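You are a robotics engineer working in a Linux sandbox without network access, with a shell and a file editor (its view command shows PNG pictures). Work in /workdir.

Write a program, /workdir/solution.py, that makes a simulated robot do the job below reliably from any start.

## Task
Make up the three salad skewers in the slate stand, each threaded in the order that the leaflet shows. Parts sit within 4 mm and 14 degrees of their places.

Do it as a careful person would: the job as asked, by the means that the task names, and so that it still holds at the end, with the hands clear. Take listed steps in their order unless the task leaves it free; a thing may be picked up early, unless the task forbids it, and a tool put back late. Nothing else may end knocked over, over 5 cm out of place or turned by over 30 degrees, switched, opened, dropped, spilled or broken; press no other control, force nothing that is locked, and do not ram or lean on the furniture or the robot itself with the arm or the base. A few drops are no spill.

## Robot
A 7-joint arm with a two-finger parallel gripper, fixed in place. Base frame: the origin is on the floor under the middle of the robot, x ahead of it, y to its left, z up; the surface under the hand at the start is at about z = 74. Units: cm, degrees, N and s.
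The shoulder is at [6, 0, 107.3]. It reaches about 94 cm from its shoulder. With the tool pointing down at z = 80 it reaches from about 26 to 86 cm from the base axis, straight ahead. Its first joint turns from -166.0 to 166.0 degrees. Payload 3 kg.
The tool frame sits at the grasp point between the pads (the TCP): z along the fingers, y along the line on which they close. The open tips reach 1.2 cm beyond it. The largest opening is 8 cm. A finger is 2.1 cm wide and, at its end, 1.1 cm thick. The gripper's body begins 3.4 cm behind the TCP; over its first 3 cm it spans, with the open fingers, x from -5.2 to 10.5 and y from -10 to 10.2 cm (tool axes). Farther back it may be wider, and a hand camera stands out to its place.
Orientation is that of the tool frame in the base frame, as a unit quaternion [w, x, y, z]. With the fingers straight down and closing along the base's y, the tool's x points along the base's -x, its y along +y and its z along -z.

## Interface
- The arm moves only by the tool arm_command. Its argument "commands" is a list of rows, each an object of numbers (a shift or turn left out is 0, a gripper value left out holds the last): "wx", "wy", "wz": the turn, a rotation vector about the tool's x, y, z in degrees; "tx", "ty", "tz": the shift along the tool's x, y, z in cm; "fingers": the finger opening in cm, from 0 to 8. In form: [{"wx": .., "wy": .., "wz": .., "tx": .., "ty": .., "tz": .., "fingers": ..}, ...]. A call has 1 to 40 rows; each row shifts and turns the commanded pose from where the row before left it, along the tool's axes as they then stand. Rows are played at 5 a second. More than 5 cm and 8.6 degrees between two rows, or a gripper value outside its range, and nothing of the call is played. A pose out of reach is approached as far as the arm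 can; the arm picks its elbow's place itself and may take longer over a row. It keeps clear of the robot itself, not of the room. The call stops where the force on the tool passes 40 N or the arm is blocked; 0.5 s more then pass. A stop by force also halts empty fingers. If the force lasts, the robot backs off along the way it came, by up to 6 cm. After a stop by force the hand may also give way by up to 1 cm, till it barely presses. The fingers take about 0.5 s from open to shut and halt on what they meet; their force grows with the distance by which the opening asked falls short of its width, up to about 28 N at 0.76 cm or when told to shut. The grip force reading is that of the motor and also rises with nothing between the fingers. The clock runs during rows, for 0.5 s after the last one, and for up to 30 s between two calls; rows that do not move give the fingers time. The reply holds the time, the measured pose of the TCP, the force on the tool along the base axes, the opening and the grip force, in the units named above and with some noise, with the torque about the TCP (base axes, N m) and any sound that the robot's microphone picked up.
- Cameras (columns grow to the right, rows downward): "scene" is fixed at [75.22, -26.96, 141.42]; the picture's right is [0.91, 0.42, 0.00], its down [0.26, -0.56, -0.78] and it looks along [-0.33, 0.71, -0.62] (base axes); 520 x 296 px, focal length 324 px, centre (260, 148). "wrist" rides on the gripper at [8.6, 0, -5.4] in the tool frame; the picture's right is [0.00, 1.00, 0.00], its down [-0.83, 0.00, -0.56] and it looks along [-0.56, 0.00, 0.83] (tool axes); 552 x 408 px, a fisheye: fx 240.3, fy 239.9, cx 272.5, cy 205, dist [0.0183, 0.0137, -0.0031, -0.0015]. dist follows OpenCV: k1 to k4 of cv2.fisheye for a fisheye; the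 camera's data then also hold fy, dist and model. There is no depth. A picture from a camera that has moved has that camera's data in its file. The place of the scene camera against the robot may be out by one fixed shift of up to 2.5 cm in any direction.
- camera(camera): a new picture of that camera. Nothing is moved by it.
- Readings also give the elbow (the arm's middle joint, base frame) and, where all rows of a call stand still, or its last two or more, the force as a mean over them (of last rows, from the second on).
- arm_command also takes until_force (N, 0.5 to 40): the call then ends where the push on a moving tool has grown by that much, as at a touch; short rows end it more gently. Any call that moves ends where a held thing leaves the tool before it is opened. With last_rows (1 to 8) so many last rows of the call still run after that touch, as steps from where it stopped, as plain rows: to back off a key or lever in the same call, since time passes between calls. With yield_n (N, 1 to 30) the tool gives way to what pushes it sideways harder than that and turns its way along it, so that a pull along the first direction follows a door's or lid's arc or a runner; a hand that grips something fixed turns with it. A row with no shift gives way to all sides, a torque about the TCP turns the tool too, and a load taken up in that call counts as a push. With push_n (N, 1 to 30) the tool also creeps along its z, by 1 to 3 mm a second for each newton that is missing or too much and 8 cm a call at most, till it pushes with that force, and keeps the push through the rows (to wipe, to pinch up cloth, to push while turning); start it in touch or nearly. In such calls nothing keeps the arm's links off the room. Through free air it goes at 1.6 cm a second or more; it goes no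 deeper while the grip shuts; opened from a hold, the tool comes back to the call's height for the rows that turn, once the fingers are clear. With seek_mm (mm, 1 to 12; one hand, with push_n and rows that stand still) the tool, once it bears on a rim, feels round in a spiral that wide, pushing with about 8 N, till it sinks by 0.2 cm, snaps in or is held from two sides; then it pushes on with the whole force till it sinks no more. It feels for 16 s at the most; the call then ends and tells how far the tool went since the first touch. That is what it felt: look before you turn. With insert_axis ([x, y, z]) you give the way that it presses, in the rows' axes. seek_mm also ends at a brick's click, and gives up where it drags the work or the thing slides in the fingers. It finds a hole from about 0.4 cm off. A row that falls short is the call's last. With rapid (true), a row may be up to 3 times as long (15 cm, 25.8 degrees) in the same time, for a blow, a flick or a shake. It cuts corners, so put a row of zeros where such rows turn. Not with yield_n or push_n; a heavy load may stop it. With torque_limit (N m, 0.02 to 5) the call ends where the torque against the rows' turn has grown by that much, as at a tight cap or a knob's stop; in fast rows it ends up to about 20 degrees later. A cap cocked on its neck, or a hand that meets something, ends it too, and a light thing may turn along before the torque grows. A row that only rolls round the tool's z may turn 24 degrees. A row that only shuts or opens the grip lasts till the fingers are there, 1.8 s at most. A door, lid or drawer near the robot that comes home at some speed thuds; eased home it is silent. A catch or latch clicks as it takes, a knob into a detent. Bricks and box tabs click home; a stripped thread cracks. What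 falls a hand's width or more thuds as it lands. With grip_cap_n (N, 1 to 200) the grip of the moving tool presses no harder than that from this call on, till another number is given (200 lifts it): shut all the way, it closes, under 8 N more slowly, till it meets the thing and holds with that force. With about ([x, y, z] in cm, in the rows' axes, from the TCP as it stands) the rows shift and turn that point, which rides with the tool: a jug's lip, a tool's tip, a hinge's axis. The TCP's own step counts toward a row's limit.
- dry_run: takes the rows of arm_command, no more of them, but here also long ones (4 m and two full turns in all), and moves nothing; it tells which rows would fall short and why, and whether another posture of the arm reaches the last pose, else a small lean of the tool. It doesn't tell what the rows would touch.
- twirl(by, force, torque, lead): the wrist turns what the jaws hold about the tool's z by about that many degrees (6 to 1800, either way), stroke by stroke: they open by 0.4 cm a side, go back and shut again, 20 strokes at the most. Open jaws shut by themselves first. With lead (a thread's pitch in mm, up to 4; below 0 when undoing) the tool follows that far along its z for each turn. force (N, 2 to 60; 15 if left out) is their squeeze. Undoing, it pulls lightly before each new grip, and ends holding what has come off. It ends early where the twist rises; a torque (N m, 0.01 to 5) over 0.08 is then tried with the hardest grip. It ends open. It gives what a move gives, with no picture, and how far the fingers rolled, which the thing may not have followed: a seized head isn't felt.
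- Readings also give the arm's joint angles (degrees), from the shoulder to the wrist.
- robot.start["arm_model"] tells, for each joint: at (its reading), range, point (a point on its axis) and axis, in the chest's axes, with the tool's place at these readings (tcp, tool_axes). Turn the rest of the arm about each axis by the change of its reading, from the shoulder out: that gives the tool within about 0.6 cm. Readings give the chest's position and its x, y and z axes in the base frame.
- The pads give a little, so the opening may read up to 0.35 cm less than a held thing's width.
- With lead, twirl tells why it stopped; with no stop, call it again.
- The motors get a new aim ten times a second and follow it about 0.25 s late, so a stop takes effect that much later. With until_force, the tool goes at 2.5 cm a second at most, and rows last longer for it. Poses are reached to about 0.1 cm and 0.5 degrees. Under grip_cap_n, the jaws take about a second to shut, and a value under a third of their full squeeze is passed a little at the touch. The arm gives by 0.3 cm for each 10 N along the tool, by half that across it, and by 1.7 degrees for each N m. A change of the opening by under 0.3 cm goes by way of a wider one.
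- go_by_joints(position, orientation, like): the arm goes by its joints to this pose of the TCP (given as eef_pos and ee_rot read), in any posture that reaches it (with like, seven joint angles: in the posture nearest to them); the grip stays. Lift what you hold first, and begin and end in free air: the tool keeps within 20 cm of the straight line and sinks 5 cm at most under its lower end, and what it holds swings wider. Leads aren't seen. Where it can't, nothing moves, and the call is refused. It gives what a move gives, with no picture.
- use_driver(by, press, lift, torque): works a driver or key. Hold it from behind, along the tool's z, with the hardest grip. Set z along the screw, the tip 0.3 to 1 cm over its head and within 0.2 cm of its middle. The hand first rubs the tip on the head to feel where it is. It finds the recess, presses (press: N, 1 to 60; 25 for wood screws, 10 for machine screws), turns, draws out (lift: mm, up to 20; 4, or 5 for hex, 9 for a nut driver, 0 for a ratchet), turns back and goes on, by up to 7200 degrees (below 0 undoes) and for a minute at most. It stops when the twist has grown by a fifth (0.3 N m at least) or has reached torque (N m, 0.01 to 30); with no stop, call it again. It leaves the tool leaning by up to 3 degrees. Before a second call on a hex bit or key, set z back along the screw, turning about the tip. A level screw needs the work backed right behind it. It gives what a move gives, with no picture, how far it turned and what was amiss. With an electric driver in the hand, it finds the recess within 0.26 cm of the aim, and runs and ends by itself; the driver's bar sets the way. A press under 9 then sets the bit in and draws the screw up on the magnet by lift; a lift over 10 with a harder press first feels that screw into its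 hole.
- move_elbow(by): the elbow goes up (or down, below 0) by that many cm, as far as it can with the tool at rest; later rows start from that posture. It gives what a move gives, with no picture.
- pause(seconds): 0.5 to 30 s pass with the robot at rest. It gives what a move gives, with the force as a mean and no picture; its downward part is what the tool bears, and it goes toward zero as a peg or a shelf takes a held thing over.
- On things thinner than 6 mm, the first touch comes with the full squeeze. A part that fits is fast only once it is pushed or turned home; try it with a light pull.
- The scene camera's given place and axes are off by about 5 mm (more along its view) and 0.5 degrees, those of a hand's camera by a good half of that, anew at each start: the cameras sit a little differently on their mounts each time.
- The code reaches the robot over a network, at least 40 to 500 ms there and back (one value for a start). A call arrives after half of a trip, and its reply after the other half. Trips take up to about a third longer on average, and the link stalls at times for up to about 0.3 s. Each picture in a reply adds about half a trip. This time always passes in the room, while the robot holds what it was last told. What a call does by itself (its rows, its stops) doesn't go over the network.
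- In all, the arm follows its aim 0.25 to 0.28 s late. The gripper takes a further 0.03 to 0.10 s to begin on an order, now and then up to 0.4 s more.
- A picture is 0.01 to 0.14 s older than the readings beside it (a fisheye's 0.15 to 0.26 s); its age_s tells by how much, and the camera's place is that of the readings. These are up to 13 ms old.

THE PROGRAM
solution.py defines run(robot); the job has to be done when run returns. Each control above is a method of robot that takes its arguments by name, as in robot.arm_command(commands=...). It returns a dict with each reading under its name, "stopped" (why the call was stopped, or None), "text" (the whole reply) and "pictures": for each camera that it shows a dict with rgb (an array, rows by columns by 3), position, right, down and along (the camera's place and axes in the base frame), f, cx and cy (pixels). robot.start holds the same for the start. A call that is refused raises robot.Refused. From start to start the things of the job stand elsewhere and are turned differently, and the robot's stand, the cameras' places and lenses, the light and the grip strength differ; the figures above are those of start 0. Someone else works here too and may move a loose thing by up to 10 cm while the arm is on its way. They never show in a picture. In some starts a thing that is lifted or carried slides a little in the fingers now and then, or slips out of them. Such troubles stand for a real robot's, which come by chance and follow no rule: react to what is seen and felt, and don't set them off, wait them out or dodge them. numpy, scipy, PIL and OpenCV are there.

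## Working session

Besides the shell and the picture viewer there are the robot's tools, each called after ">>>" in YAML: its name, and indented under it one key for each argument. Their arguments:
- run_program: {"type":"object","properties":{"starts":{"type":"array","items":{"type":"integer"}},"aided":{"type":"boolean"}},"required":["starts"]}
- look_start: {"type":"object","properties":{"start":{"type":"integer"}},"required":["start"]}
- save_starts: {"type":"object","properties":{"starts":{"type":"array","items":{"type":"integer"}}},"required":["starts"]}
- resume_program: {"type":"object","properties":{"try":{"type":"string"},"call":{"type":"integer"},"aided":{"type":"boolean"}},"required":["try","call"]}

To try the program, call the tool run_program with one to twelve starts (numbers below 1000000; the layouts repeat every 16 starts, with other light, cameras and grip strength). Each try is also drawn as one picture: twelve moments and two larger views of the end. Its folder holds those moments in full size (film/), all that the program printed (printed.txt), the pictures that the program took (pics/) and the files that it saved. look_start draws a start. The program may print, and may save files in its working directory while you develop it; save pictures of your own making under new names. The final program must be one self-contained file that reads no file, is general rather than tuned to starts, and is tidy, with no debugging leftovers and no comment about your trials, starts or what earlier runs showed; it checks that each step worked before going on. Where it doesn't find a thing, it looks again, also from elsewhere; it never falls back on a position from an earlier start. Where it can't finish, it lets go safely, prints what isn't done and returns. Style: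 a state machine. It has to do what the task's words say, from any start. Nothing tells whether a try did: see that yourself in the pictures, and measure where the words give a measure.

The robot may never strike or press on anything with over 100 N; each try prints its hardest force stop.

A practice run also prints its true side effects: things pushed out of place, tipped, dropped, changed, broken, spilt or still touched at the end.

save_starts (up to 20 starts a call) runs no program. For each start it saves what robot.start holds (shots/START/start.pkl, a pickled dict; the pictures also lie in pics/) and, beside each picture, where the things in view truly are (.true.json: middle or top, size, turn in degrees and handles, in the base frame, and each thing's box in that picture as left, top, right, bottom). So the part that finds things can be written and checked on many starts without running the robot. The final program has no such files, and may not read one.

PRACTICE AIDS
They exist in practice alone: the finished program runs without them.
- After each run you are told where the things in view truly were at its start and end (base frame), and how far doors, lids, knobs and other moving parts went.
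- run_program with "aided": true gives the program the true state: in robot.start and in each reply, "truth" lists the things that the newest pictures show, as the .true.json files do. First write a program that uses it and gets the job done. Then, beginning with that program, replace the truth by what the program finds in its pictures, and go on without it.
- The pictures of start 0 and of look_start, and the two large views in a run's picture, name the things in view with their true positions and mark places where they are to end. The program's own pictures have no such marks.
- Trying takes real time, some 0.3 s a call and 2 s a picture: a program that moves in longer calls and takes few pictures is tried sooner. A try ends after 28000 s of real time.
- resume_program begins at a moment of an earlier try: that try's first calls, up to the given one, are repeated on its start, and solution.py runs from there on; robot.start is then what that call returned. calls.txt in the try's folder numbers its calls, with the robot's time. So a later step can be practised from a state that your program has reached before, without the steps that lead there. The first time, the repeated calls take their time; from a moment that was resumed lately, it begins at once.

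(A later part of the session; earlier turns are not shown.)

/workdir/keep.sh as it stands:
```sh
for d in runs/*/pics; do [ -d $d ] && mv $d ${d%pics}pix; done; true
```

>>> run_program:
  starts: [624,625,626,627,628,629,630,631,632,633,634,635]
  aided: false

```text
start 624: the program ran to its end; ended at 1099 s after 739 calls; force stops 0; side effects: none; picture: runs/053_start624/film.png
truly, at the start (base frame, cm): cucumber chunk middle [55.6, 50.1, 75.9], turned -80.0 degrees; cheese cube middle [79.0, 36.8, 75.0], turned 164.0 degrees; cherry tomato middle [54.7, 39.3, 76.3], turned -171.0 degrees; carrot chunk middle [50.8, 14.7, 74.6], turned -68.0 degrees; black olive middle [49.4, 41.1, 76.2], turned -125.0 degrees; carrot chunk middle [63.3, 12.8, 74.6], turned -3.0 degrees; cherry tomato middle [45.6, 34.4, 76.3], turned -79.0 degrees; cucumber chunk middle [72.0, 48.1, 74.7], turned 110.0 degrees; black olive middle [42.9, 24.3, 75.0], turned 156.0 degrees; cheese cube middle [41.9, 54.2, 75.0], turned 12.0 degrees; cheese cube middle [55.9, 18.4, 76.2], turned -35.0 degrees; black olive middle [55.9, 27.8, 76.2], turned 175.0 degrees; carrot chunk middle [39.3, 28.4, 75.2], turned -42.0 degrees; cucumber chunk middle [63.3, 46.9, 75.9], turned -99.0 degrees; cherry tomato middle [53.4, 56.2, 75.1], turned 125.0 degrees; white garnish board middle [58.3, 32.9, 74.6], turned -45.0 degrees
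truly, at the end (base frame, cm): steel skewer middle [26.2, 58.7, 82.5], turned -45.0 degrees; cucumber chunk middle [26.2, 58.6, 79.7], turned 12.0 degrees; cheese cube middle [26.1, 58.6, 81.4], turned -136.0 degrees; cherry tomato middle [37.5, 47.3, 86.9], turned -81.0 degrees; carrot chunk middle [31.8, 53.0, 79.6], turned -32.0 degrees; black olive middle [31.9, 53.0, 85.0], turned 146.0 degrees; cucumber chunk middle [37.5, 47.4, 85.1], turned -46.0 degrees; black olive middle [26.2, 58.7, 87.0], turned -11.0 degrees; cheese cube middle [31.7, 53.1, 87.1], turned 44.0 degrees; cheese cube middle [37.4, 47.3, 80.0], turned 45.0 degrees; carrot chunk middle [26.2, 58.7, 85.3], turned 157.0 degrees; cucumber chunk middle [31.8, 53.1, 83.3], turned -10.0 degrees; cherry tomato middle [26.2, 58.7, 83.5], turned -146.0 degrees; slate stand middle [31.8, 53.0, 75.7], turned -45.0 degrees; white garnish board middle [58.3, 32.9, 74.6], turned -45.0 degrees; skewer leaflet middle [59.0, 77.3, 87.3], turned -39.0 degrees
truly, parts that move: brown take-away box left inner wall turns from 90 (shut) to 0 (open) degrees: 0 at the start, 0 to 0 on the way, 0 at the end; brown take-away box left wall top turns from 90 (shut) to 0 (open) degrees: 0 at the start, 0 to 0 on the way, 0 at the end; brown take-away box left outer wall turns from 90 (shut) to 0 (open) degrees: -0 at the start, -0 to -0 on the way, -0 at the end
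The left skewer is made up.
The middle skewer is made up.
The right skewer is made up.

start 625: the program ran to its end; ended at 1156 s after 645 calls; force stops 0; side effects: none; picture: runs/053_start625/film.png
truly, at the start (base frame, cm): steel skewer middle [1.0, 75.4, 82.5], turned 64.0 degrees; steel skewer middle [2.9, 79.5, 82.5], turned 64.0 degrees; steel skewer middle [4.9, 83.5, 82.5], turned 64.0 degrees; cucumber chunk middle [33.2, 63.7, 74.7], turned 146.0 degrees; cheese cube middle [28.7, 38.7, 75.0], turned 171.0 degrees; cherry tomato middle [50.3, 40.0, 76.3], turned 110.0 degrees; carrot chunk middle [33.5, 75.4, 74.6], turned -33.0 degrees; black olive middle [41.1, 27.6, 75.0], turned -70.0 degrees; carrot chunk middle [43.5, 40.9, 75.8], turned 8.0 degrees; cherry tomato middle [40.0, 56.3, 76.3], turned -42.0 degrees; cucumber chunk middle [35.6, 42.0, 75.9], turned 125.0 degrees; black olive middle [61.1, 38.6, 76.2], turned 155.0 degrees; cheese cube middle [64.0, 51.3, 75.0], turned 92.0 degrees; cheese cube middle [57.5, 48.7, 76.2], turned -30.0 degrees; black olive middle [49.0, 58.1, 76.2], turned 115.0 degrees; carrot chunk middle [61.9, 46.7, 75.8], turned 177.0 degrees
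truly, at the end (base frame, cm): steel skewer middle [15.5, 69.3, 82.5], turned -45.0 degrees; cucumber chunk middle [26.8, 58.0, 85.1], turned -123.0 degrees; cheese cube middle [26.8, 57.9, 80.0], turned 135.0 degrees; cherry tomato middle [26.8, 57.9, 86.9], turned -158.0 degrees; carrot chunk middle [15.6, 69.3, 85.3], turned 122.0 degrees; black olive middle [15.6, 69.2, 87.0], turned 114.0 degrees; carrot chunk middle [21.2, 63.6, 79.6], turned 98.0 degrees; cherry tomato middle [15.5, 69.2, 83.5], turned -132.0 degrees; cucumber chunk middle [15.6, 69.3, 79.7], turned 34.0 degrees; black olive middle [21.2, 63.6, 85.0], turned -114.0 degrees; cheese cube middle [21.2, 63.6, 87.1], turned 135.0 degrees; cheese cube middle [15.5, 69.4, 81.4], turned 45.0 degrees; cucumber chunk middle [21.2, 63.6, 83.3], turned -168.0 degrees; slate stand middle [21.2, 63.6, 75.7], turned -45.0 degrees; white garnish board middle [47.7, 43.5, 74.6], turned -45.0 degrees; skewer leaflet middle [48.2, 87.6, 87.3], turned -57.0 degrees
The left skewer is made up.
The middle skewer is made up.
The right skewer is made up.

start 626: the program ran to its end; ended at 960 s after 612 calls; force stops 0; side effects: none; picture: runs/053_start626/film.png
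truly, at the start (base frame, cm): steel skewer middle [9.5, 71.8, 82.5], turned 11.0 degrees; steel skewer middle [13.9, 72.6, 82.5], turned 11.0 degrees; steel skewer middle [18.3, 73.5, 82.5], turned 11.0 degrees; cucumber chunk middle [54.9, 16.1, 75.9], turned 70.0 degrees; cheese cube middle [45.5, 53.5, 75.0], turned -128.0 degrees; cherry tomato middle [75.1, 35.8, 75.1], turned -163.0 degrees; carrot chunk middle [23.3, 67.8, 74.6], turned -1.0 degrees; black olive middle [14.7, 48.5, 75.0], turned 75.0 degrees; carrot chunk middle [50.9, 44.4, 75.8], turned -163.0 degrees; cherry tomato middle [37.3, 55.6, 75.1], turned 167.0 degrees; cucumber chunk middle [35.3, 33.2, 75.9], turned -160.0 degrees; black olive middle [60.2, 44.8, 76.2], turned -57.0 degrees; cheese cube middle [65.1, 33.1, 76.2], turned -140.0 degrees; cheese cube middle [43.2, 49.3, 75.0], turned 173.0 degrees; black olive middle [25.7, 32.5, 75.0], turned 118.0 degrees; carrot chunk middle [38.2, 23.4, 75.3], turned 126.0 degrees
truly, at the end (base frame, cm): steel skewer middle [19.1, 58.7, 82.5], turned -45.0 degrees; cucumber chunk middle [19.1, 58.6, 79.7], turned 158.0 degrees; cheese cube middle [24.7, 53.0, 87.1], turned 135.0 degrees; cherry tomato middle [30.3, 47.4, 86.9], turned -71.0 degrees; carrot chunk middle [19.1, 58.7, 85.3], turned -57.0 degrees; cherry tomato middle [24.7, 53.1, 81.4], turned 148.0 degrees; cucumber chunk middle [24.7, 53.0, 83.3], turned -95.0 degrees; black olive middle [19.0, 58.7, 87.0], turned 32.0 degrees; cheese cube middle [30.4, 47.4, 80.0], turned -43.0 degrees; cheese cube middle [19.1, 58.6, 81.4], turned 135.0 degrees; black olive middle [24.7, 53.0, 85.0], turned -58.0 degrees; carrot chunk middle [24.8, 53.0, 79.6], turned -147.0 degrees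; cucumber chunk middle [30.3, 47.3, 85.1], turned -2.0 degrees; cherry tomato middle [19.2, 58.7, 83.5], turned 98.0 degrees; slate stand middle [24.7, 53.0, 75.7], turned -45.0 degrees; white garnish board middle [51.3, 32.9, 74.6], turned -45.0 degrees
The left skewer is made up.
The middle skewer is made up.
The right skewer is made up.

start 627: the program ran to its end; ended at 1085 s after 669 calls; force stops 0; side effects: none; picture: runs/053_start627/film.png
truly, at the start (base frame, cm): steel skewer middle [4.9, 76.8, 82.5], turned 42.0 degrees; steel skewer middle [8.3, 79.8, 82.5], turned 42.0 degrees; steel skewer middle [11.7, 82.8, 82.5], turned 42.0 degrees; cucumber chunk middle [65.1, 33.0, 75.9], turned 44.0 degrees; cheese cube middle [55.7, 48.9, 76.2], turned 134.0 degrees; cherry tomato middle [21.3, 53.0, 75.1], turned -166.0 degrees; carrot chunk middle [66.1, 62.4, 74.6], turned 115.0 degrees; black olive middle [41.4, 24.3, 75.0], turned 68.0 degrees; carrot chunk middle [53.4, 37.0, 75.8], turned 56.0 degrees; cherry tomato middle [40.7, 48.2, 76.3], turned -61.0 degrees; cucumber chunk middle [35.7, 42.8, 75.9], turned -146.0 degrees; black olive middle [37.1, 29.8, 75.0], turned -109.0 degrees; cheese cube middle [69.9, 34.3, 75.0], turned 98.0 degrees; cheese cube middle [49.2, 48.1, 76.2], turned -93.0 degrees; black olive middle [45.3, 32.2, 76.2], turned -177.0 degrees; carrot chunk middle [24.9, 46.4, 74.6], turned 104.0 degrees
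truly, at the end (base frame, cm): steel skewer middle [19.1, 65.8, 82.5], turned -45.0 degrees; cucumber chunk middle [24.8, 60.2, 83.3], turned -63.0 degrees; cheese cube middle [19.1, 65.7, 81.4], turned 45.0 degrees; cherry tomato middle [30.4, 54.5, 86.9], turned 104.0 degrees; carrot chunk middle [19.1, 65.8, 85.3], turned -12.0 degrees; black olive middle [24.8, 60.2, 85.0], turned -81.0 degrees; cherry tomato middle [19.1, 65.7, 83.5], turned -136.0 degrees; cucumber chunk middle [19.1, 65.7, 79.7], turned 94.0 degrees; black olive middle [19.1, 65.8, 87.0], turned 86.0 degrees; cheese cube middle [24.7, 60.2, 87.1], turned 136.0 degrees; cheese cube middle [30.3, 54.4, 80.0], turned 136.0 degrees; carrot chunk middle [24.7, 60.1, 79.6], turned 89.0 degrees; cucumber chunk middle [30.3, 54.5, 85.1], turned 81.0 degrees; slate stand middle [24.7, 60.1, 75.7], turned -45.0 degrees; white garnish board middle [51.3, 40.0, 74.6], turned -45.0 degrees; skewer leaflet middle [50.8, 84.2, 87.3], turned -46.0 degrees
plant_skewer: the held thing touches too early
The left skewer is made up.
The middle skewer is made up.
The right skewer is made up.

start 628: the program ran to its end; ended at 1069 s after 675 calls; force stops 0; side effects: none; picture: runs/053_start628/film.png
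truly, at the start (base frame, cm): steel skewer middle [-2.0, 71.3, 82.5], turned 77.0 degrees; steel skewer middle [-1.0, 75.7, 82.5], turned 77.0 degrees; steel skewer middle [0.1, 80.1, 82.5], turned 77.0 degrees; cucumber chunk middle [26.5, 54.9, 74.7], turned 20.0 degrees; cheese cube middle [24.3, 61.2, 75.0], turned -30.0 degrees; cherry tomato middle [23.9, 28.4, 75.2], turned 140.0 degrees; carrot chunk middle [45.5, 20.9, 75.8], turned 37.0 degrees; black olive middle [28.7, 60.1, 75.0], turned -140.0 degrees; carrot chunk middle [67.8, 46.2, 74.6], turned -83.0 degrees; cherry tomato middle [65.5, 28.7, 75.1], turned -127.0 degrees; cucumber chunk middle [36.1, 61.4, 74.7], turned -57.0 degrees; black olive middle [34.2, 50.4, 76.2], turned 152.0 degrees; cheese cube middle [48.7, 52.5, 75.0], turned 86.0 degrees; cheese cube middle [32.5, 20.9, 75.0], turned 2.0 degrees; black olive middle [36.3, 30.8, 76.2], turned -105.0 degrees; carrot chunk middle [33.8, 34.1, 75.8], turned 144.0 degrees
truly, at the end (base frame, cm): steel skewer middle [8.5, 62.2, 82.5], turned 135.0 degrees; steel skewer middle [14.1, 56.6, 82.5], turned 135.0 degrees; cucumber chunk middle [19.8, 50.9, 85.1], turned 118.0 degrees; cheese cube middle [14.2, 56.6, 87.1], turned 135.0 degrees; cherry tomato middle [14.2, 56.5, 81.4], turned 67.0 degrees; carrot chunk middle [14.2, 56.5, 79.6], turned -69.0 degrees; black olive middle [8.5, 62.2, 87.0], turned -115.0 degrees; carrot chunk middle [8.5, 62.3, 85.3], turned 18.0 degrees; cherry tomato middle [19.8, 50.9, 86.9], turned -15.0 degrees; cucumber chunk middle [14.1, 56.5, 83.3], turned -87.0 degrees; black olive middle [14.1, 56.6, 85.0], turned 70.0 degrees; cheese cube middle [8.5, 62.2, 81.4], turned 45.0 degrees; cheese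 cube middle [19.8, 51.0, 80.0], turned -42.0 degrees; black olive middle [19.8, 50.8, 82.0], turned -157.0 degrees; carrot chunk middle [19.9, 50.9, 83.7], turned -158.0 degrees; cucumber chunk middle [8.5, 62.2, 79.7], turned 68.0 degrees
The left skewer is made up.
The middle skewer is made up.
The right skewer is made up.

start 629: the program ran to its end; ended at 1088 s after 676 calls; force stops 0; side effects: none; picture: runs/053_start629/film.png
truly, at the start (base frame, cm): steel skewer middle [1.5, 71.5, 82.5], turned 31.0 degrees; steel skewer middle [5.3, 73.8, 82.5], turned 31.0 degrees; steel skewer middle [9.2, 76.0, 82.5], turned 31.0 degrees; cucumber chunk middle [70.6, 34.5, 74.7], turned 124.0 degrees; cheese cube middle [52.2, 20.2, 76.2], turned 103.0 degrees; cherry tomato middle [68.1, 40.4, 75.1], turned -107.0 degrees; carrot chunk middle [57.3, 27.7, 75.8], turned -88.0 degrees; black olive middle [35.5, 37.9, 76.2], turned -29.0 degrees; carrot chunk middle [45.1, 30.3, 75.8], turned 141.0 degrees; cherry tomato middle [46.1, 54.9, 76.3], turned 13.0 degrees; cucumber chunk middle [64.6, 49.5, 74.7], turned 40.0 degrees; black olive middle [42.8, 16.8, 74.9], turned 132.0 degrees; cheese cube middle [39.0, 20.6, 75.0], turned 53.0 degrees; cheese cube middle [54.4, 47.3, 76.2], turned -129.0 degrees; black olive middle [34.2, 48.1, 75.0], turned 179.0 degrees; carrot chunk middle [63.1, 57.0, 74.6], turned 165.0 degrees
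truly, at the end (base frame, cm): steel skewer middle [15.6, 62.3, 82.5], turned -45.0 degrees; cucumber chunk middle [15.5, 62.3, 79.7], turned 34.0 degrees; cheese cube middle [15.6, 62.3, 81.4], turned 135.0 degrees; cherry tomato middle [21.2, 56.5, 81.4], turned -87.0 degrees; carrot chunk middle [21.2, 56.6, 79.6], turned -179.0 degrees; black olive middle [21.2, 56.6, 85.0], turned -119.0 degrees; carrot chunk middle [15.6, 62.3, 85.3], turned 51.0 degrees; cherry tomato middle [26.9, 51.0, 86.9], turned -32.0 degrees; cucumber chunk middle [21.2, 56.5, 83.3], turned 134.0 degrees; cheese cube middle [26.9, 51.0, 80.0], turned 45.0 degrees; cheese cube middle [21.2, 56.7, 87.1], turned 135.0 degrees; black olive middle [15.6, 62.3, 87.0], turned 85.0 degrees; cucumber chunk middle [26.9, 51.0, 85.1], turned -171.0 degrees; cherry tomato middle [15.5, 62.2, 83.5], turned -122.0 degrees; slate stand middle [21.2, 56.6, 75.7], turned -45.0 degrees; white garnish board middle [47.7, 36.4, 74.6], turned -45.0 degrees
The left skewer is made up.
The middle skewer is made up.
The right skewer is made up.

start 630: the program ran to its end; ended at 1213 s after 619 calls; force stops 0; side effects: none; picture: runs/053_start630/film.png
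truly, at the start (base frame, cm): steel skewer middle [2.8, 71.7, 82.5], turned 73.0 degrees; steel skewer middle [4.2, 76.0, 82.5], turned 73.0 degrees; steel skewer middle [5.5, 80.2, 82.5], turned 73.0 degrees; cucumber chunk middle [39.1, 46.1, 75.9], turned 20.0 degrees; cheese cube middle [11.1, 41.1, 75.0], turned -65.0 degrees; cherry tomato middle [28.2, 24.3, 75.1], turned 116.0 degrees; carrot chunk middle [37.7, 30.3, 75.8], turned 167.0 degrees; black olive middle [40.7, 25.1, 76.2], turned 70.0 degrees; carrot chunk middle [16.2, 44.2, 74.6], turned -158.0 degrees; cherry tomato middle [27.9, 68.9, 75.1], turned 25.0 degrees; cucumber chunk middle [57.9, 41.9, 74.7], turned 135.0 degrees; black olive middle [34.6, 57.8, 75.0], turned 109.0 degrees; cheese cube middle [34.7, 36.7, 76.2], turned 116.0 degrees; cheese cube middle [36.7, 53.0, 76.2], turned -67.0 degrees; black olive middle [39.9, 35.5, 76.2], turned -26.0 degrees; carrot chunk middle [28.0, 41.6, 75.8], turned -52.0 degrees
truly, at the end (base frame, cm): steel skewer middle [8.5, 62.3, 82.5], turned 135.0 degrees; cucumber chunk middle [8.4, 62.2, 79.7], turned -69.0 degrees; cheese cube middle [8.5, 62.3, 81.4], turned -45.0 degrees; cherry tomato middle [19.8, 50.9, 86.9], turned 112.0 degrees; carrot chunk middle [14.2, 56.5, 79.6], turned 107.0 degrees; black olive middle [19.8, 50.9, 82.0], turned -80.0 degrees; carrot chunk middle [8.4, 62.2, 85.3], turned -69.0 degrees; cherry tomato middle [8.4, 62.2, 83.5], turned 18.0 degrees; cucumber chunk middle [19.7, 50.9, 85.1], turned 145.0 degrees; black olive middle [8.5, 62.2, 87.0], turned 61.0 degrees; cheese cube middle [19.8, 51.0, 80.0], turned 45.0 degrees; cheese cube middle [14.1, 56.6, 87.1], turned -136.0 degrees; black olive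 middle [14.1, 56.6, 85.0], turned 64.0 degrees; carrot chunk middle [19.7, 50.9, 83.7], turned -113.0 degrees; cucumber chunk middle [14.2, 56.6, 83.3], turned -27.0 degrees; cherry tomato middle [14.1, 56.6, 81.4], turned 173.0 degrees
The left skewer is made up.
The middle skewer is made up.
The right skewer is made up.

start 631: the program ran to its end; ended at 1000 s after 630 calls; force stops 0; side effects: none; picture: runs/053_start631/film.png
truly, at the start (base frame, cm): steel skewer middle [44.9, 59.2, 82.5], turned 16.0 degrees; steel skewer middle [49.2, 60.5, 82.5], turned 16.0 degrees; steel skewer middle [53.5, 61.7, 82.5], turned 16.0 degrees; cucumber chunk middle [61.7, 8.9, 75.9], turned 167.0 degrees; cheese cube middle [54.8, 32.3, 75.0], turned 61.0 degrees; cherry tomato middle [34.8, 26.7, 75.1], turned -65.0 degrees; carrot chunk middle [43.2, -17.2, 75.8], turned 130.0 degrees; black olive middle [57.8, -11.4, 76.2], turned 32.0 degrees; carrot chunk middle [36.2, -16.5, 75.8], turned 51.0 degrees; cherry tomato middle [38.8, -6.9, 76.3], turned 18.0 degrees; cucumber chunk middle [67.2, -12.8, 74.7], turned 78.0 degrees; black olive middle [46.1, -10.9, 76.2], turned -100.0 degrees; cheese cube middle [34.2, 22.1, 75.0], turned -164.0 degrees; cheese cube middle [50.0, -7.1, 76.2], turned 115.0 degrees; black olive middle [53.5, -14.2, 76.2], turned -73.0 degrees; carrot chunk middle [57.9, 16.6, 74.6], turned -113.0 degrees
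truly, at the end (base frame, cm): steel skewer middle [45.0, 43.0, 82.5], turned -90.0 degrees; cucumber chunk middle [44.9, 43.0, 79.7], turned 96.0 degrees; cheese cube middle [45.1, 35.0, 87.1], turned -90.0 degrees; cherry tomato middle [45.0, 27.0, 86.9], turned -73.0 degrees; carrot chunk middle [45.0, 26.9, 83.7], turned 0.0 degrees; black olive middle [44.9, 35.0, 85.0], turned 108.0 degrees; carrot chunk middle [45.0, 35.0, 79.6], turned -106.0 degrees; cherry tomato middle [44.9, 42.9, 83.5], turned -148.0 degrees; cucumber chunk middle [44.9, 35.0, 83.3], turned 148.0 degrees; black olive middle [44.9, 43.0, 87.0], turned 113.0 degrees; cheese cube middle [45.1, 27.0, 80.0], turned 90.0 degrees; cheese cube middle [44.9, 43.0, 81.4], turned 0.0 degrees; black olive middle [44.9, 27.0, 82.0], turned 23.0 degrees; carrot chunk middle [44.9, 43.1, 85.3], turned -154.0 degrees; cucumber chunk middle [45.0, 27.0, 85.1], turned 156.0 degrees; cherry tomato middle [45.0, 34.9, 81.4], turned 99.0 degrees
The left skewer is made up.
The middle skewer is made up.
The right skewer is made up.

start 632: the program ran to its end; ended at 1268 s after 688 calls; force stops 0; side effects: none; picture: runs/053_start632/film.png
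truly, at the start (base frame, cm): steel skewer middle [10.2, 59.0, 82.5], turned 38.0 degrees; steel skewer middle [13.7, 61.8, 82.5], turned 38.0 degrees; steel skewer middle [17.2, 64.5, 82.5], turned 38.0 degrees; cucumber chunk middle [44.2, 53.0, 74.7], turned 98.0 degrees; cheese cube middle [53.2, 11.6, 76.2], turned 128.0 degrees; cherry tomato middle [38.0, 38.7, 75.3], turned -18.0 degrees; carrot chunk middle [52.4, 31.7, 75.8], turned 149.0 degrees; black olive middle [36.8, 50.6, 75.0], turned 107.0 degrees; carrot chunk middle [57.0, 20.1, 75.8], turned 154.0 degrees; cherry tomato middle [54.7, 47.2, 76.3], turned -40.0 degrees; cucumber chunk middle [78.6, 33.8, 74.7], turned -68.0 degrees; black olive middle [65.4, 12.2, 74.9], turned 43.0 degrees; cheese cube middle [35.2, 25.0, 75.0], turned 140.0 degrees; cheese cube middle [46.1, 14.3, 75.0], turned 99.0 degrees; black olive middle [67.1, 27.6, 76.2], turned 93.0 degrees; carrot chunk middle [55.4, 39.4, 75.8], turned 128.0 degrees
truly, at the end (base frame, cm): steel skewer middle [22.6, 55.1, 82.5], turned -45.0 degrees; cucumber chunk middle [22.6, 55.1, 79.7], turned 49.0 degrees; cheese cube middle [28.2, 49.4, 87.1], turned -135.0 degrees; cherry tomato middle [33.9, 43.8, 86.9], turned 67.0 degrees; carrot chunk middle [22.6, 55.1, 85.3], turned -120.0 degrees; black olive middle [22.6, 55.0, 87.0], turned 4.0 degrees; carrot chunk middle [28.3, 49.4, 79.6], turned -114.0 degrees; cherry tomato middle [28.3, 49.4, 81.4], turned -130.0 degrees; cucumber chunk middle [28.2, 49.5, 83.3], turned 143.0 degrees; black olive middle [28.2, 49.4, 85.0], turned 68.0 degrees; cheese cube middle [22.7, 55.1, 81.4], turned 137.0 degrees; cheese cube middle [33.9, 43.8, 80.0], turned -45.0 degrees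; black olive middle [34.0, 43.9, 82.0], turned -176.0 degrees; carrot chunk middle [33.9, 43.8, 83.7], turned -149.0 degrees; cucumber chunk middle [33.9, 43.9, 85.1], turned 38.0 degrees; cherry tomato middle [22.6, 55.2, 83.5], turned 82.0 degrees
The left skewer is made up.
The middle skewer is made up.
The right skewer is made up.

start 633: the program ran to its end; ended at 1115 s after 676 calls; force stops 0; side effects: none; picture: runs/053_start633/film.png
truly, at the start (base frame, cm): steel skewer middle [20.1, 72.0, 82.5], turned 40.0 degrees; steel skewer middle [23.5, 74.9, 82.5], turned 40.0 degrees; steel skewer middle [26.9, 77.8, 82.5], turned 40.0 degrees; cucumber chunk middle [51.0, 20.2, 75.9], turned 32.0 degrees; cheese cube middle [45.2, 50.8, 75.0], turned -145.0 degrees; cherry tomato middle [42.3, 60.1, 75.1], turned -59.0 degrees; carrot chunk middle [63.4, 27.9, 75.8], turned 105.0 degrees; black olive middle [54.9, 15.8, 76.2], turned 127.0 degrees; carrot chunk middle [69.8, 51.0, 74.6], turned 118.0 degrees; cherry tomato middle [57.8, 32.2, 76.3], turned 54.0 degrees; cucumber chunk middle [61.2, 17.7, 75.9], turned 87.0 degrees; black olive middle [54.9, 48.9, 76.2], turned 6.0 degrees; cheese cube middle [44.8, 22.3, 75.0], turned -112.0 degrees; cheese cube middle [80.7, 30.2, 75.0], turned 112.0 degrees; black olive middle [60.7, 46.0, 76.2], turned 171.0 degrees; carrot chunk middle [30.4, 42.1, 74.6], turned -9.0 degrees
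truly, at the end (base frame, cm): steel skewer middle [26.2, 58.7, 82.5], turned -45.0 degrees; cucumber chunk middle [26.1, 58.6, 79.7], turned -56.0 degrees; cheese cube middle [26.2, 58.6, 81.4], turned 135.0 degrees; carrot chunk middle [31.7, 53.0, 79.6], turned 15.0 degrees; black olive middle [26.2, 58.6, 87.0], turned 21.0 degrees; cherry tomato middle [37.4, 47.3, 86.9], turned -35.0 degrees; cucumber chunk middle [31.7, 53.0, 83.3], turned -8.0 degrees; cheese cube middle [37.5, 47.4, 80.0], turned -135.0 degrees; cheese cube middle [31.7, 53.0, 87.1], turned 135.0 degrees; black olive middle [31.7, 53.0, 85.0], turned 79.0 degrees; carrot chunk middle [26.1, 58.6, 85.3], turned 66.0 degrees; cucumber chunk middle [37.4, 47.3, 85.1], turned -55.0 degrees; cherry tomato middle [26.1, 58.6, 83.5], turned 20.0 degrees; slate stand middle [31.8, 53.0, 75.7], turned -45.0 degrees; white garnish board middle [58.3, 32.9, 74.6], turned -45.0 degrees; skewer leaflet middle [57.7, 78.4, 87.3], turned -39.0 degrees
The left skewer is made up.
The middle skewer is made up.
The right skewer is made up.

start 634: the program ran to its end; ended at 1141 s after 669 calls; force stops 0; side effects: none; picture: runs/053_start634/film.png
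truly, at the start (base frame, cm): steel skewer middle [12.6, 69.0, 82.5], turned 73.0 degrees; steel skewer middle [14.0, 73.3, 82.5], turned 73.0 degrees; steel skewer middle [15.3, 77.6, 82.5], turned 73.0 degrees; cucumber chunk middle [31.6, 65.4, 74.7], turned -131.0 degrees; cheese cube middle [33.9, 39.5, 75.0], turned -29.0 degrees; cherry tomato middle [44.9, 54.8, 75.1], turned 118.0 degrees; carrot chunk middle [54.9, 25.3, 75.8], turned -112.0 degrees; black olive middle [52.3, 54.2, 74.9], turned 33.0 degrees; carrot chunk middle [22.2, 51.1, 74.6], turned 101.0 degrees; cherry tomato middle [55.9, 48.9, 76.3], turned 121.0 degrees; cucumber chunk middle [36.3, 60.8, 74.7], turned 116.0 degrees; black olive middle [60.1, 19.3, 76.2], turned 37.0 degrees; cheese cube middle [71.4, 38.0, 76.2], turned 119.0 degrees; cheese cube middle [72.9, 33.6, 76.2], turned 162.0 degrees; black olive middle [50.4, 23.0, 76.2], turned -60.0 degrees; carrot chunk middle [38.0, 35.6, 75.8], turned -111.0 degrees
truly, at the end (base frame, cm): steel skewer middle [22.6, 62.2, 82.5], turned 135.0 degrees; cucumber chunk middle [33.8, 50.9, 85.1], turned -32.0 degrees; cheese cube middle [33.9, 50.9, 80.0], turned -45.0 degrees; cherry tomato middle [28.2, 56.5, 81.4], turned 154.0 degrees; black olive middle [22.5, 62.2, 87.0], turned 27.0 degrees; carrot chunk middle [22.6, 62.2, 85.3], turned -168.0 degrees; cherry tomato middle [33.9, 50.9, 86.9], turned -150.0 degrees; cucumber chunk middle [28.2, 56.6, 83.3], turned -160.0 degrees; black olive middle [28.2, 56.5, 85.0], turned 126.0 degrees; cheese cube middle [22.5, 62.3, 81.4], turned -135.0 degrees; cheese cube middle [28.2, 56.5, 87.1], turned -135.0 degrees; black olive middle [33.9, 50.9, 82.0], turned 0.0 degrees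; carrot chunk middle [28.2, 56.6, 79.6], turned -23.0 degrees; cucumber chunk middle [22.6, 62.2, 79.7], turned -112.0 degrees; cherry tomato middle [22.6, 62.2, 83.5], turned -169.0 degrees; slate stand middle [28.3, 56.6, 75.7], turned -45.0 degrees
The left skewer is made up.
The middle skewer is made up.
The right skewer is made up.

start 635: the program ran to its end; ended at 1097 s after 650 calls; force stops 0; side effects: none; picture: runs/053_start635/film.png
truly, at the start (base frame, cm): steel skewer middle [11.9, 69.3, 82.5], turned 79.0 degrees; steel skewer middle [12.7, 73.7, 82.5], turned 79.0 degrees; steel skewer middle [13.6, 78.1, 82.5], turned 79.0 degrees; cucumber chunk middle [43.9, 58.3, 74.7], turned -47.0 degrees; cheese cube middle [53.7, 52.3, 76.2], turned -137.0 degrees; cherry tomato middle [68.1, 20.3, 75.2], turned -85.0 degrees; carrot chunk middle [67.7, 30.1, 75.8], turned 178.0 degrees; black olive middle [55.0, 32.1, 76.2], turned 140.0 degrees; carrot chunk middle [59.5, 16.0, 74.6], turned 33.0 degrees; cherry tomato middle [50.4, 59.6, 75.1], turned 156.0 degrees; cucumber chunk middle [62.8, 43.0, 75.9], turned -136.0 degrees; black olive middle [78.3, 44.0, 75.0], turned -132.0 degrees; cheese cube middle [51.1, 48.4, 76.2], turned 50.0 degrees; cheese cube middle [60.3, 27.1, 76.2], turned -2.0 degrees; black olive middle [75.0, 33.7, 75.0], turned -116.0 degrees; carrot chunk middle [60.2, 54.4, 75.8], turned -40.0 degrees
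truly, at the end (base frame, cm): steel skewer middle [26.2, 65.7, 82.5], turned 136.0 degrees; steel skewer middle [31.8, 60.1, 82.5], turned 135.0 degrees; cucumber chunk middle [37.5, 54.5, 85.1], turned 48.0 degrees; cheese cube middle [31.7, 60.1, 87.1], turned 135.0 degrees; cherry tomato middle [37.4, 54.5, 86.9], turned -68.0 degrees; carrot chunk middle [31.9, 60.1, 79.6], turned 76.0 degrees; cherry tomato middle [31.8, 60.0, 81.4], turned 115.0 degrees; cucumber chunk middle [31.8, 60.1, 83.3], turned -46.0 degrees; black olive middle [26.1, 65.8, 87.0], turned -119.0 degrees; cheese cube middle [37.5, 54.4, 80.0], turned 45.0 degrees; cheese cube middle [26.2, 65.8, 81.4], turned 46.0 degrees; black olive middle [31.8, 60.1, 85.0], turned -22.0 degrees; carrot chunk middle [26.2, 65.7, 85.3], turned -146.0 degrees; cucumber chunk middle [26.2, 65.8, 79.7], turned -129.0 degrees; cherry tomato middle [26.2, 65.8, 83.5], turned -61.0 degrees; slate stand middle [31.8, 60.1, 75.7], turned -45.0 degrees
The left skewer is made up.
The middle skewer is made up.
The right skewer is made up.
```

```bash
cd /workdir; sh keep.sh; cat t79.py; ls runs/053_start627 runs/053_start627/film; head -5 runs/053_start627/calls.txt
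```

```text
"""side views of the right skewer (or all) from the program's last pictures"""
import sys, glob, json, numpy as np, cv2
from PIL import Image, ImageDraw
import solution as S
def load(f):
    d=json.load(open(f[:-4]+'.json')); d['rgb']=np.array(Image.open(f).convert('RGB')); return S.View(d)
tiles=[]
for a in sys.argv[1:]:
    run,x,y=a.split(':'); p=np.array([float(x),float(y),83.3])
    fs=sorted(glob.glob(f'runs/{run}/pix/*_wrist.png'),key=lambda f:int(f.split('/')[-1].split('_')[0]))[-16:]
    best=[]
    for f in fs:
        v=load(f); d=p-v.origin
        if v.shows(p+4*S.UP) and v.shows(p-4*S.UP): best.append((-S.norm(d[:2])/S.norm(d)**1.5,f,v))
    best.sort(key=lambda b:b[0])
    for _,f,v in best[:2]:
        d=S.unit(p-v.origin); r=S.unit(np.cross(d,S.UP)); dn=np.cross(d,r)
        u,w=S.grid(S.span(3.2,.04),S.span(5.5,.04))
        im=Image.fromarray(v.sample(p+u*r+w*dn,v.raw,smooth=True)); ImageDraw.Draw(im).text((2,2),run[-3:]+' '+f.split('/')[-1][:3],fill=(0,255,255)); tiles.append(np.array(im))
cols=8
tiles+=[np.zeros_like(tiles[0])]*(-len(tiles)%cols)
Image.fromarray(np.vstack([np.hstack(tiles[i:i+cols]) for i in range(0,len(tiles),cols)])).save('v/o.png')
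runs/053_start627:
calls.txt
film
film.png
pix
printed.txt
solution.py

runs/053_start627/film:
00_0s.png
01_37s.png
02_84s.png
03_128s.png
04_191s.png
05_267s.png
06_338s.png
07_468s.png
08_646s.png
09_799s.png
10_935s.png
11_1085s.png
1 0.1 s camera
2 0.5 s dry_run
3 3.5 s arm_command
4 3.7 s camera
5 4.0 s dry_run
```

```bash
cd /workdir; python3 t79.py 053_start624:37.5:47.3 053_start624:31.8:53.0 053_start625:26.8:57.9 053_start625:21.2:63.6 053_start626:30.3:47.4 053_start627:30.3:54.5 053_start627:24.7:60.1 053_start628:8.5:62.2 053_start629:26.9:51.0 053_start633:37.4:47.3 053_start633:31.7:53.0 053_start634:33.9:50.9 053_start635:37.5:54.5; sed -n 60,150p runs/053_start627/calls.txt | tr '\n' ';' | cut -c1-2500
```

```text
60 83.8 s arm_command;61 85.8 s arm_command;62 87.4 s arm_command;63 89.8 s move_elbow;64 90.0 s dry_run;65 92.8 s arm_command;66 93.6 s arm_command;67 97.3 s arm_command;68 98.8 s arm_command;69 100.6 s arm_command;70 100.8 s dry_run;71 105.4 s arm_command;72 105.6 s camera;73 105.8 s dry_run;74 108.9 s arm_command;75 109.0 s camera;76 109.3 s dry_run;77 113.0 s arm_command;78 114.0 s arm_command;79 114.8 s arm_command;80 117.0 s arm_command;81 117.9 s arm_command;82 119.3 s arm_command;83 121.6 s arm_command;84 121.7 s dry_run;85 125.4 s arm_command;86 125.5 s camera;87 127.7 s arm_command;88 128.6 s arm_command;89 129.6 s arm_command;90 130.4 s arm_command;91 137.9 s arm_command;92 139.3 s arm_command;93 141.3 s arm_command;94 141.5 s dry_run;95 143.6 s arm_command;96 143.7 s camera;97 144.2 s dry_run;98 147.0 s arm_command;99 147.1 s camera;100 147.5 s dry_run;101 150.0 s arm_command;102 150.1 s camera;103 150.4 s dry_run;104 153.3 s arm_command;105 153.4 s camera;106 154.0 s dry_run;107 157.4 s arm_command;108 159.8 s arm_command;109 160.7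 s arm_command;110 162.1 s arm_command;111 164.4 s arm_command;112 164.6 s dry_run;113 170.1 s arm_command;114 170.2 s camera;115 172.4 s arm_command;116 173.2 s arm_command;117 177.9 s arm_command;118 179.1 s arm_command;119 180.9 s arm_command;120 182.1 s arm_command;121 186.7 s arm_command;122 187.9 s arm_command;123 189.6 s arm_command;124 190.8 s arm_command;125 191.7 s arm_command;126 192.5 s arm_command;127 193.3 s arm_command;128 194.2 s arm_command;129 198.8 s arm_command;130 202.4 s arm_command;131 203.2 s arm_command;132 204.1 s arm_command;133 205.5 s arm_command;134 207.6 s arm_command;135 207.8 s dry_run;136 210.4 s arm_command;137 210.5 s camera;138 210.8 s dry_run;139 213.7 s arm_command;140 213.8 s camera;141 214.2 s dry_run;142 216.8 s arm_command;143 217.0 s camera;144 217.2 s dry_run;145 220.1 s arm_command;146 220.2 s camera;147 220.6 s dry_run;148 227.1 s arm_command;149 229.3 s arm_command;150 230.2 s arm_command;
```

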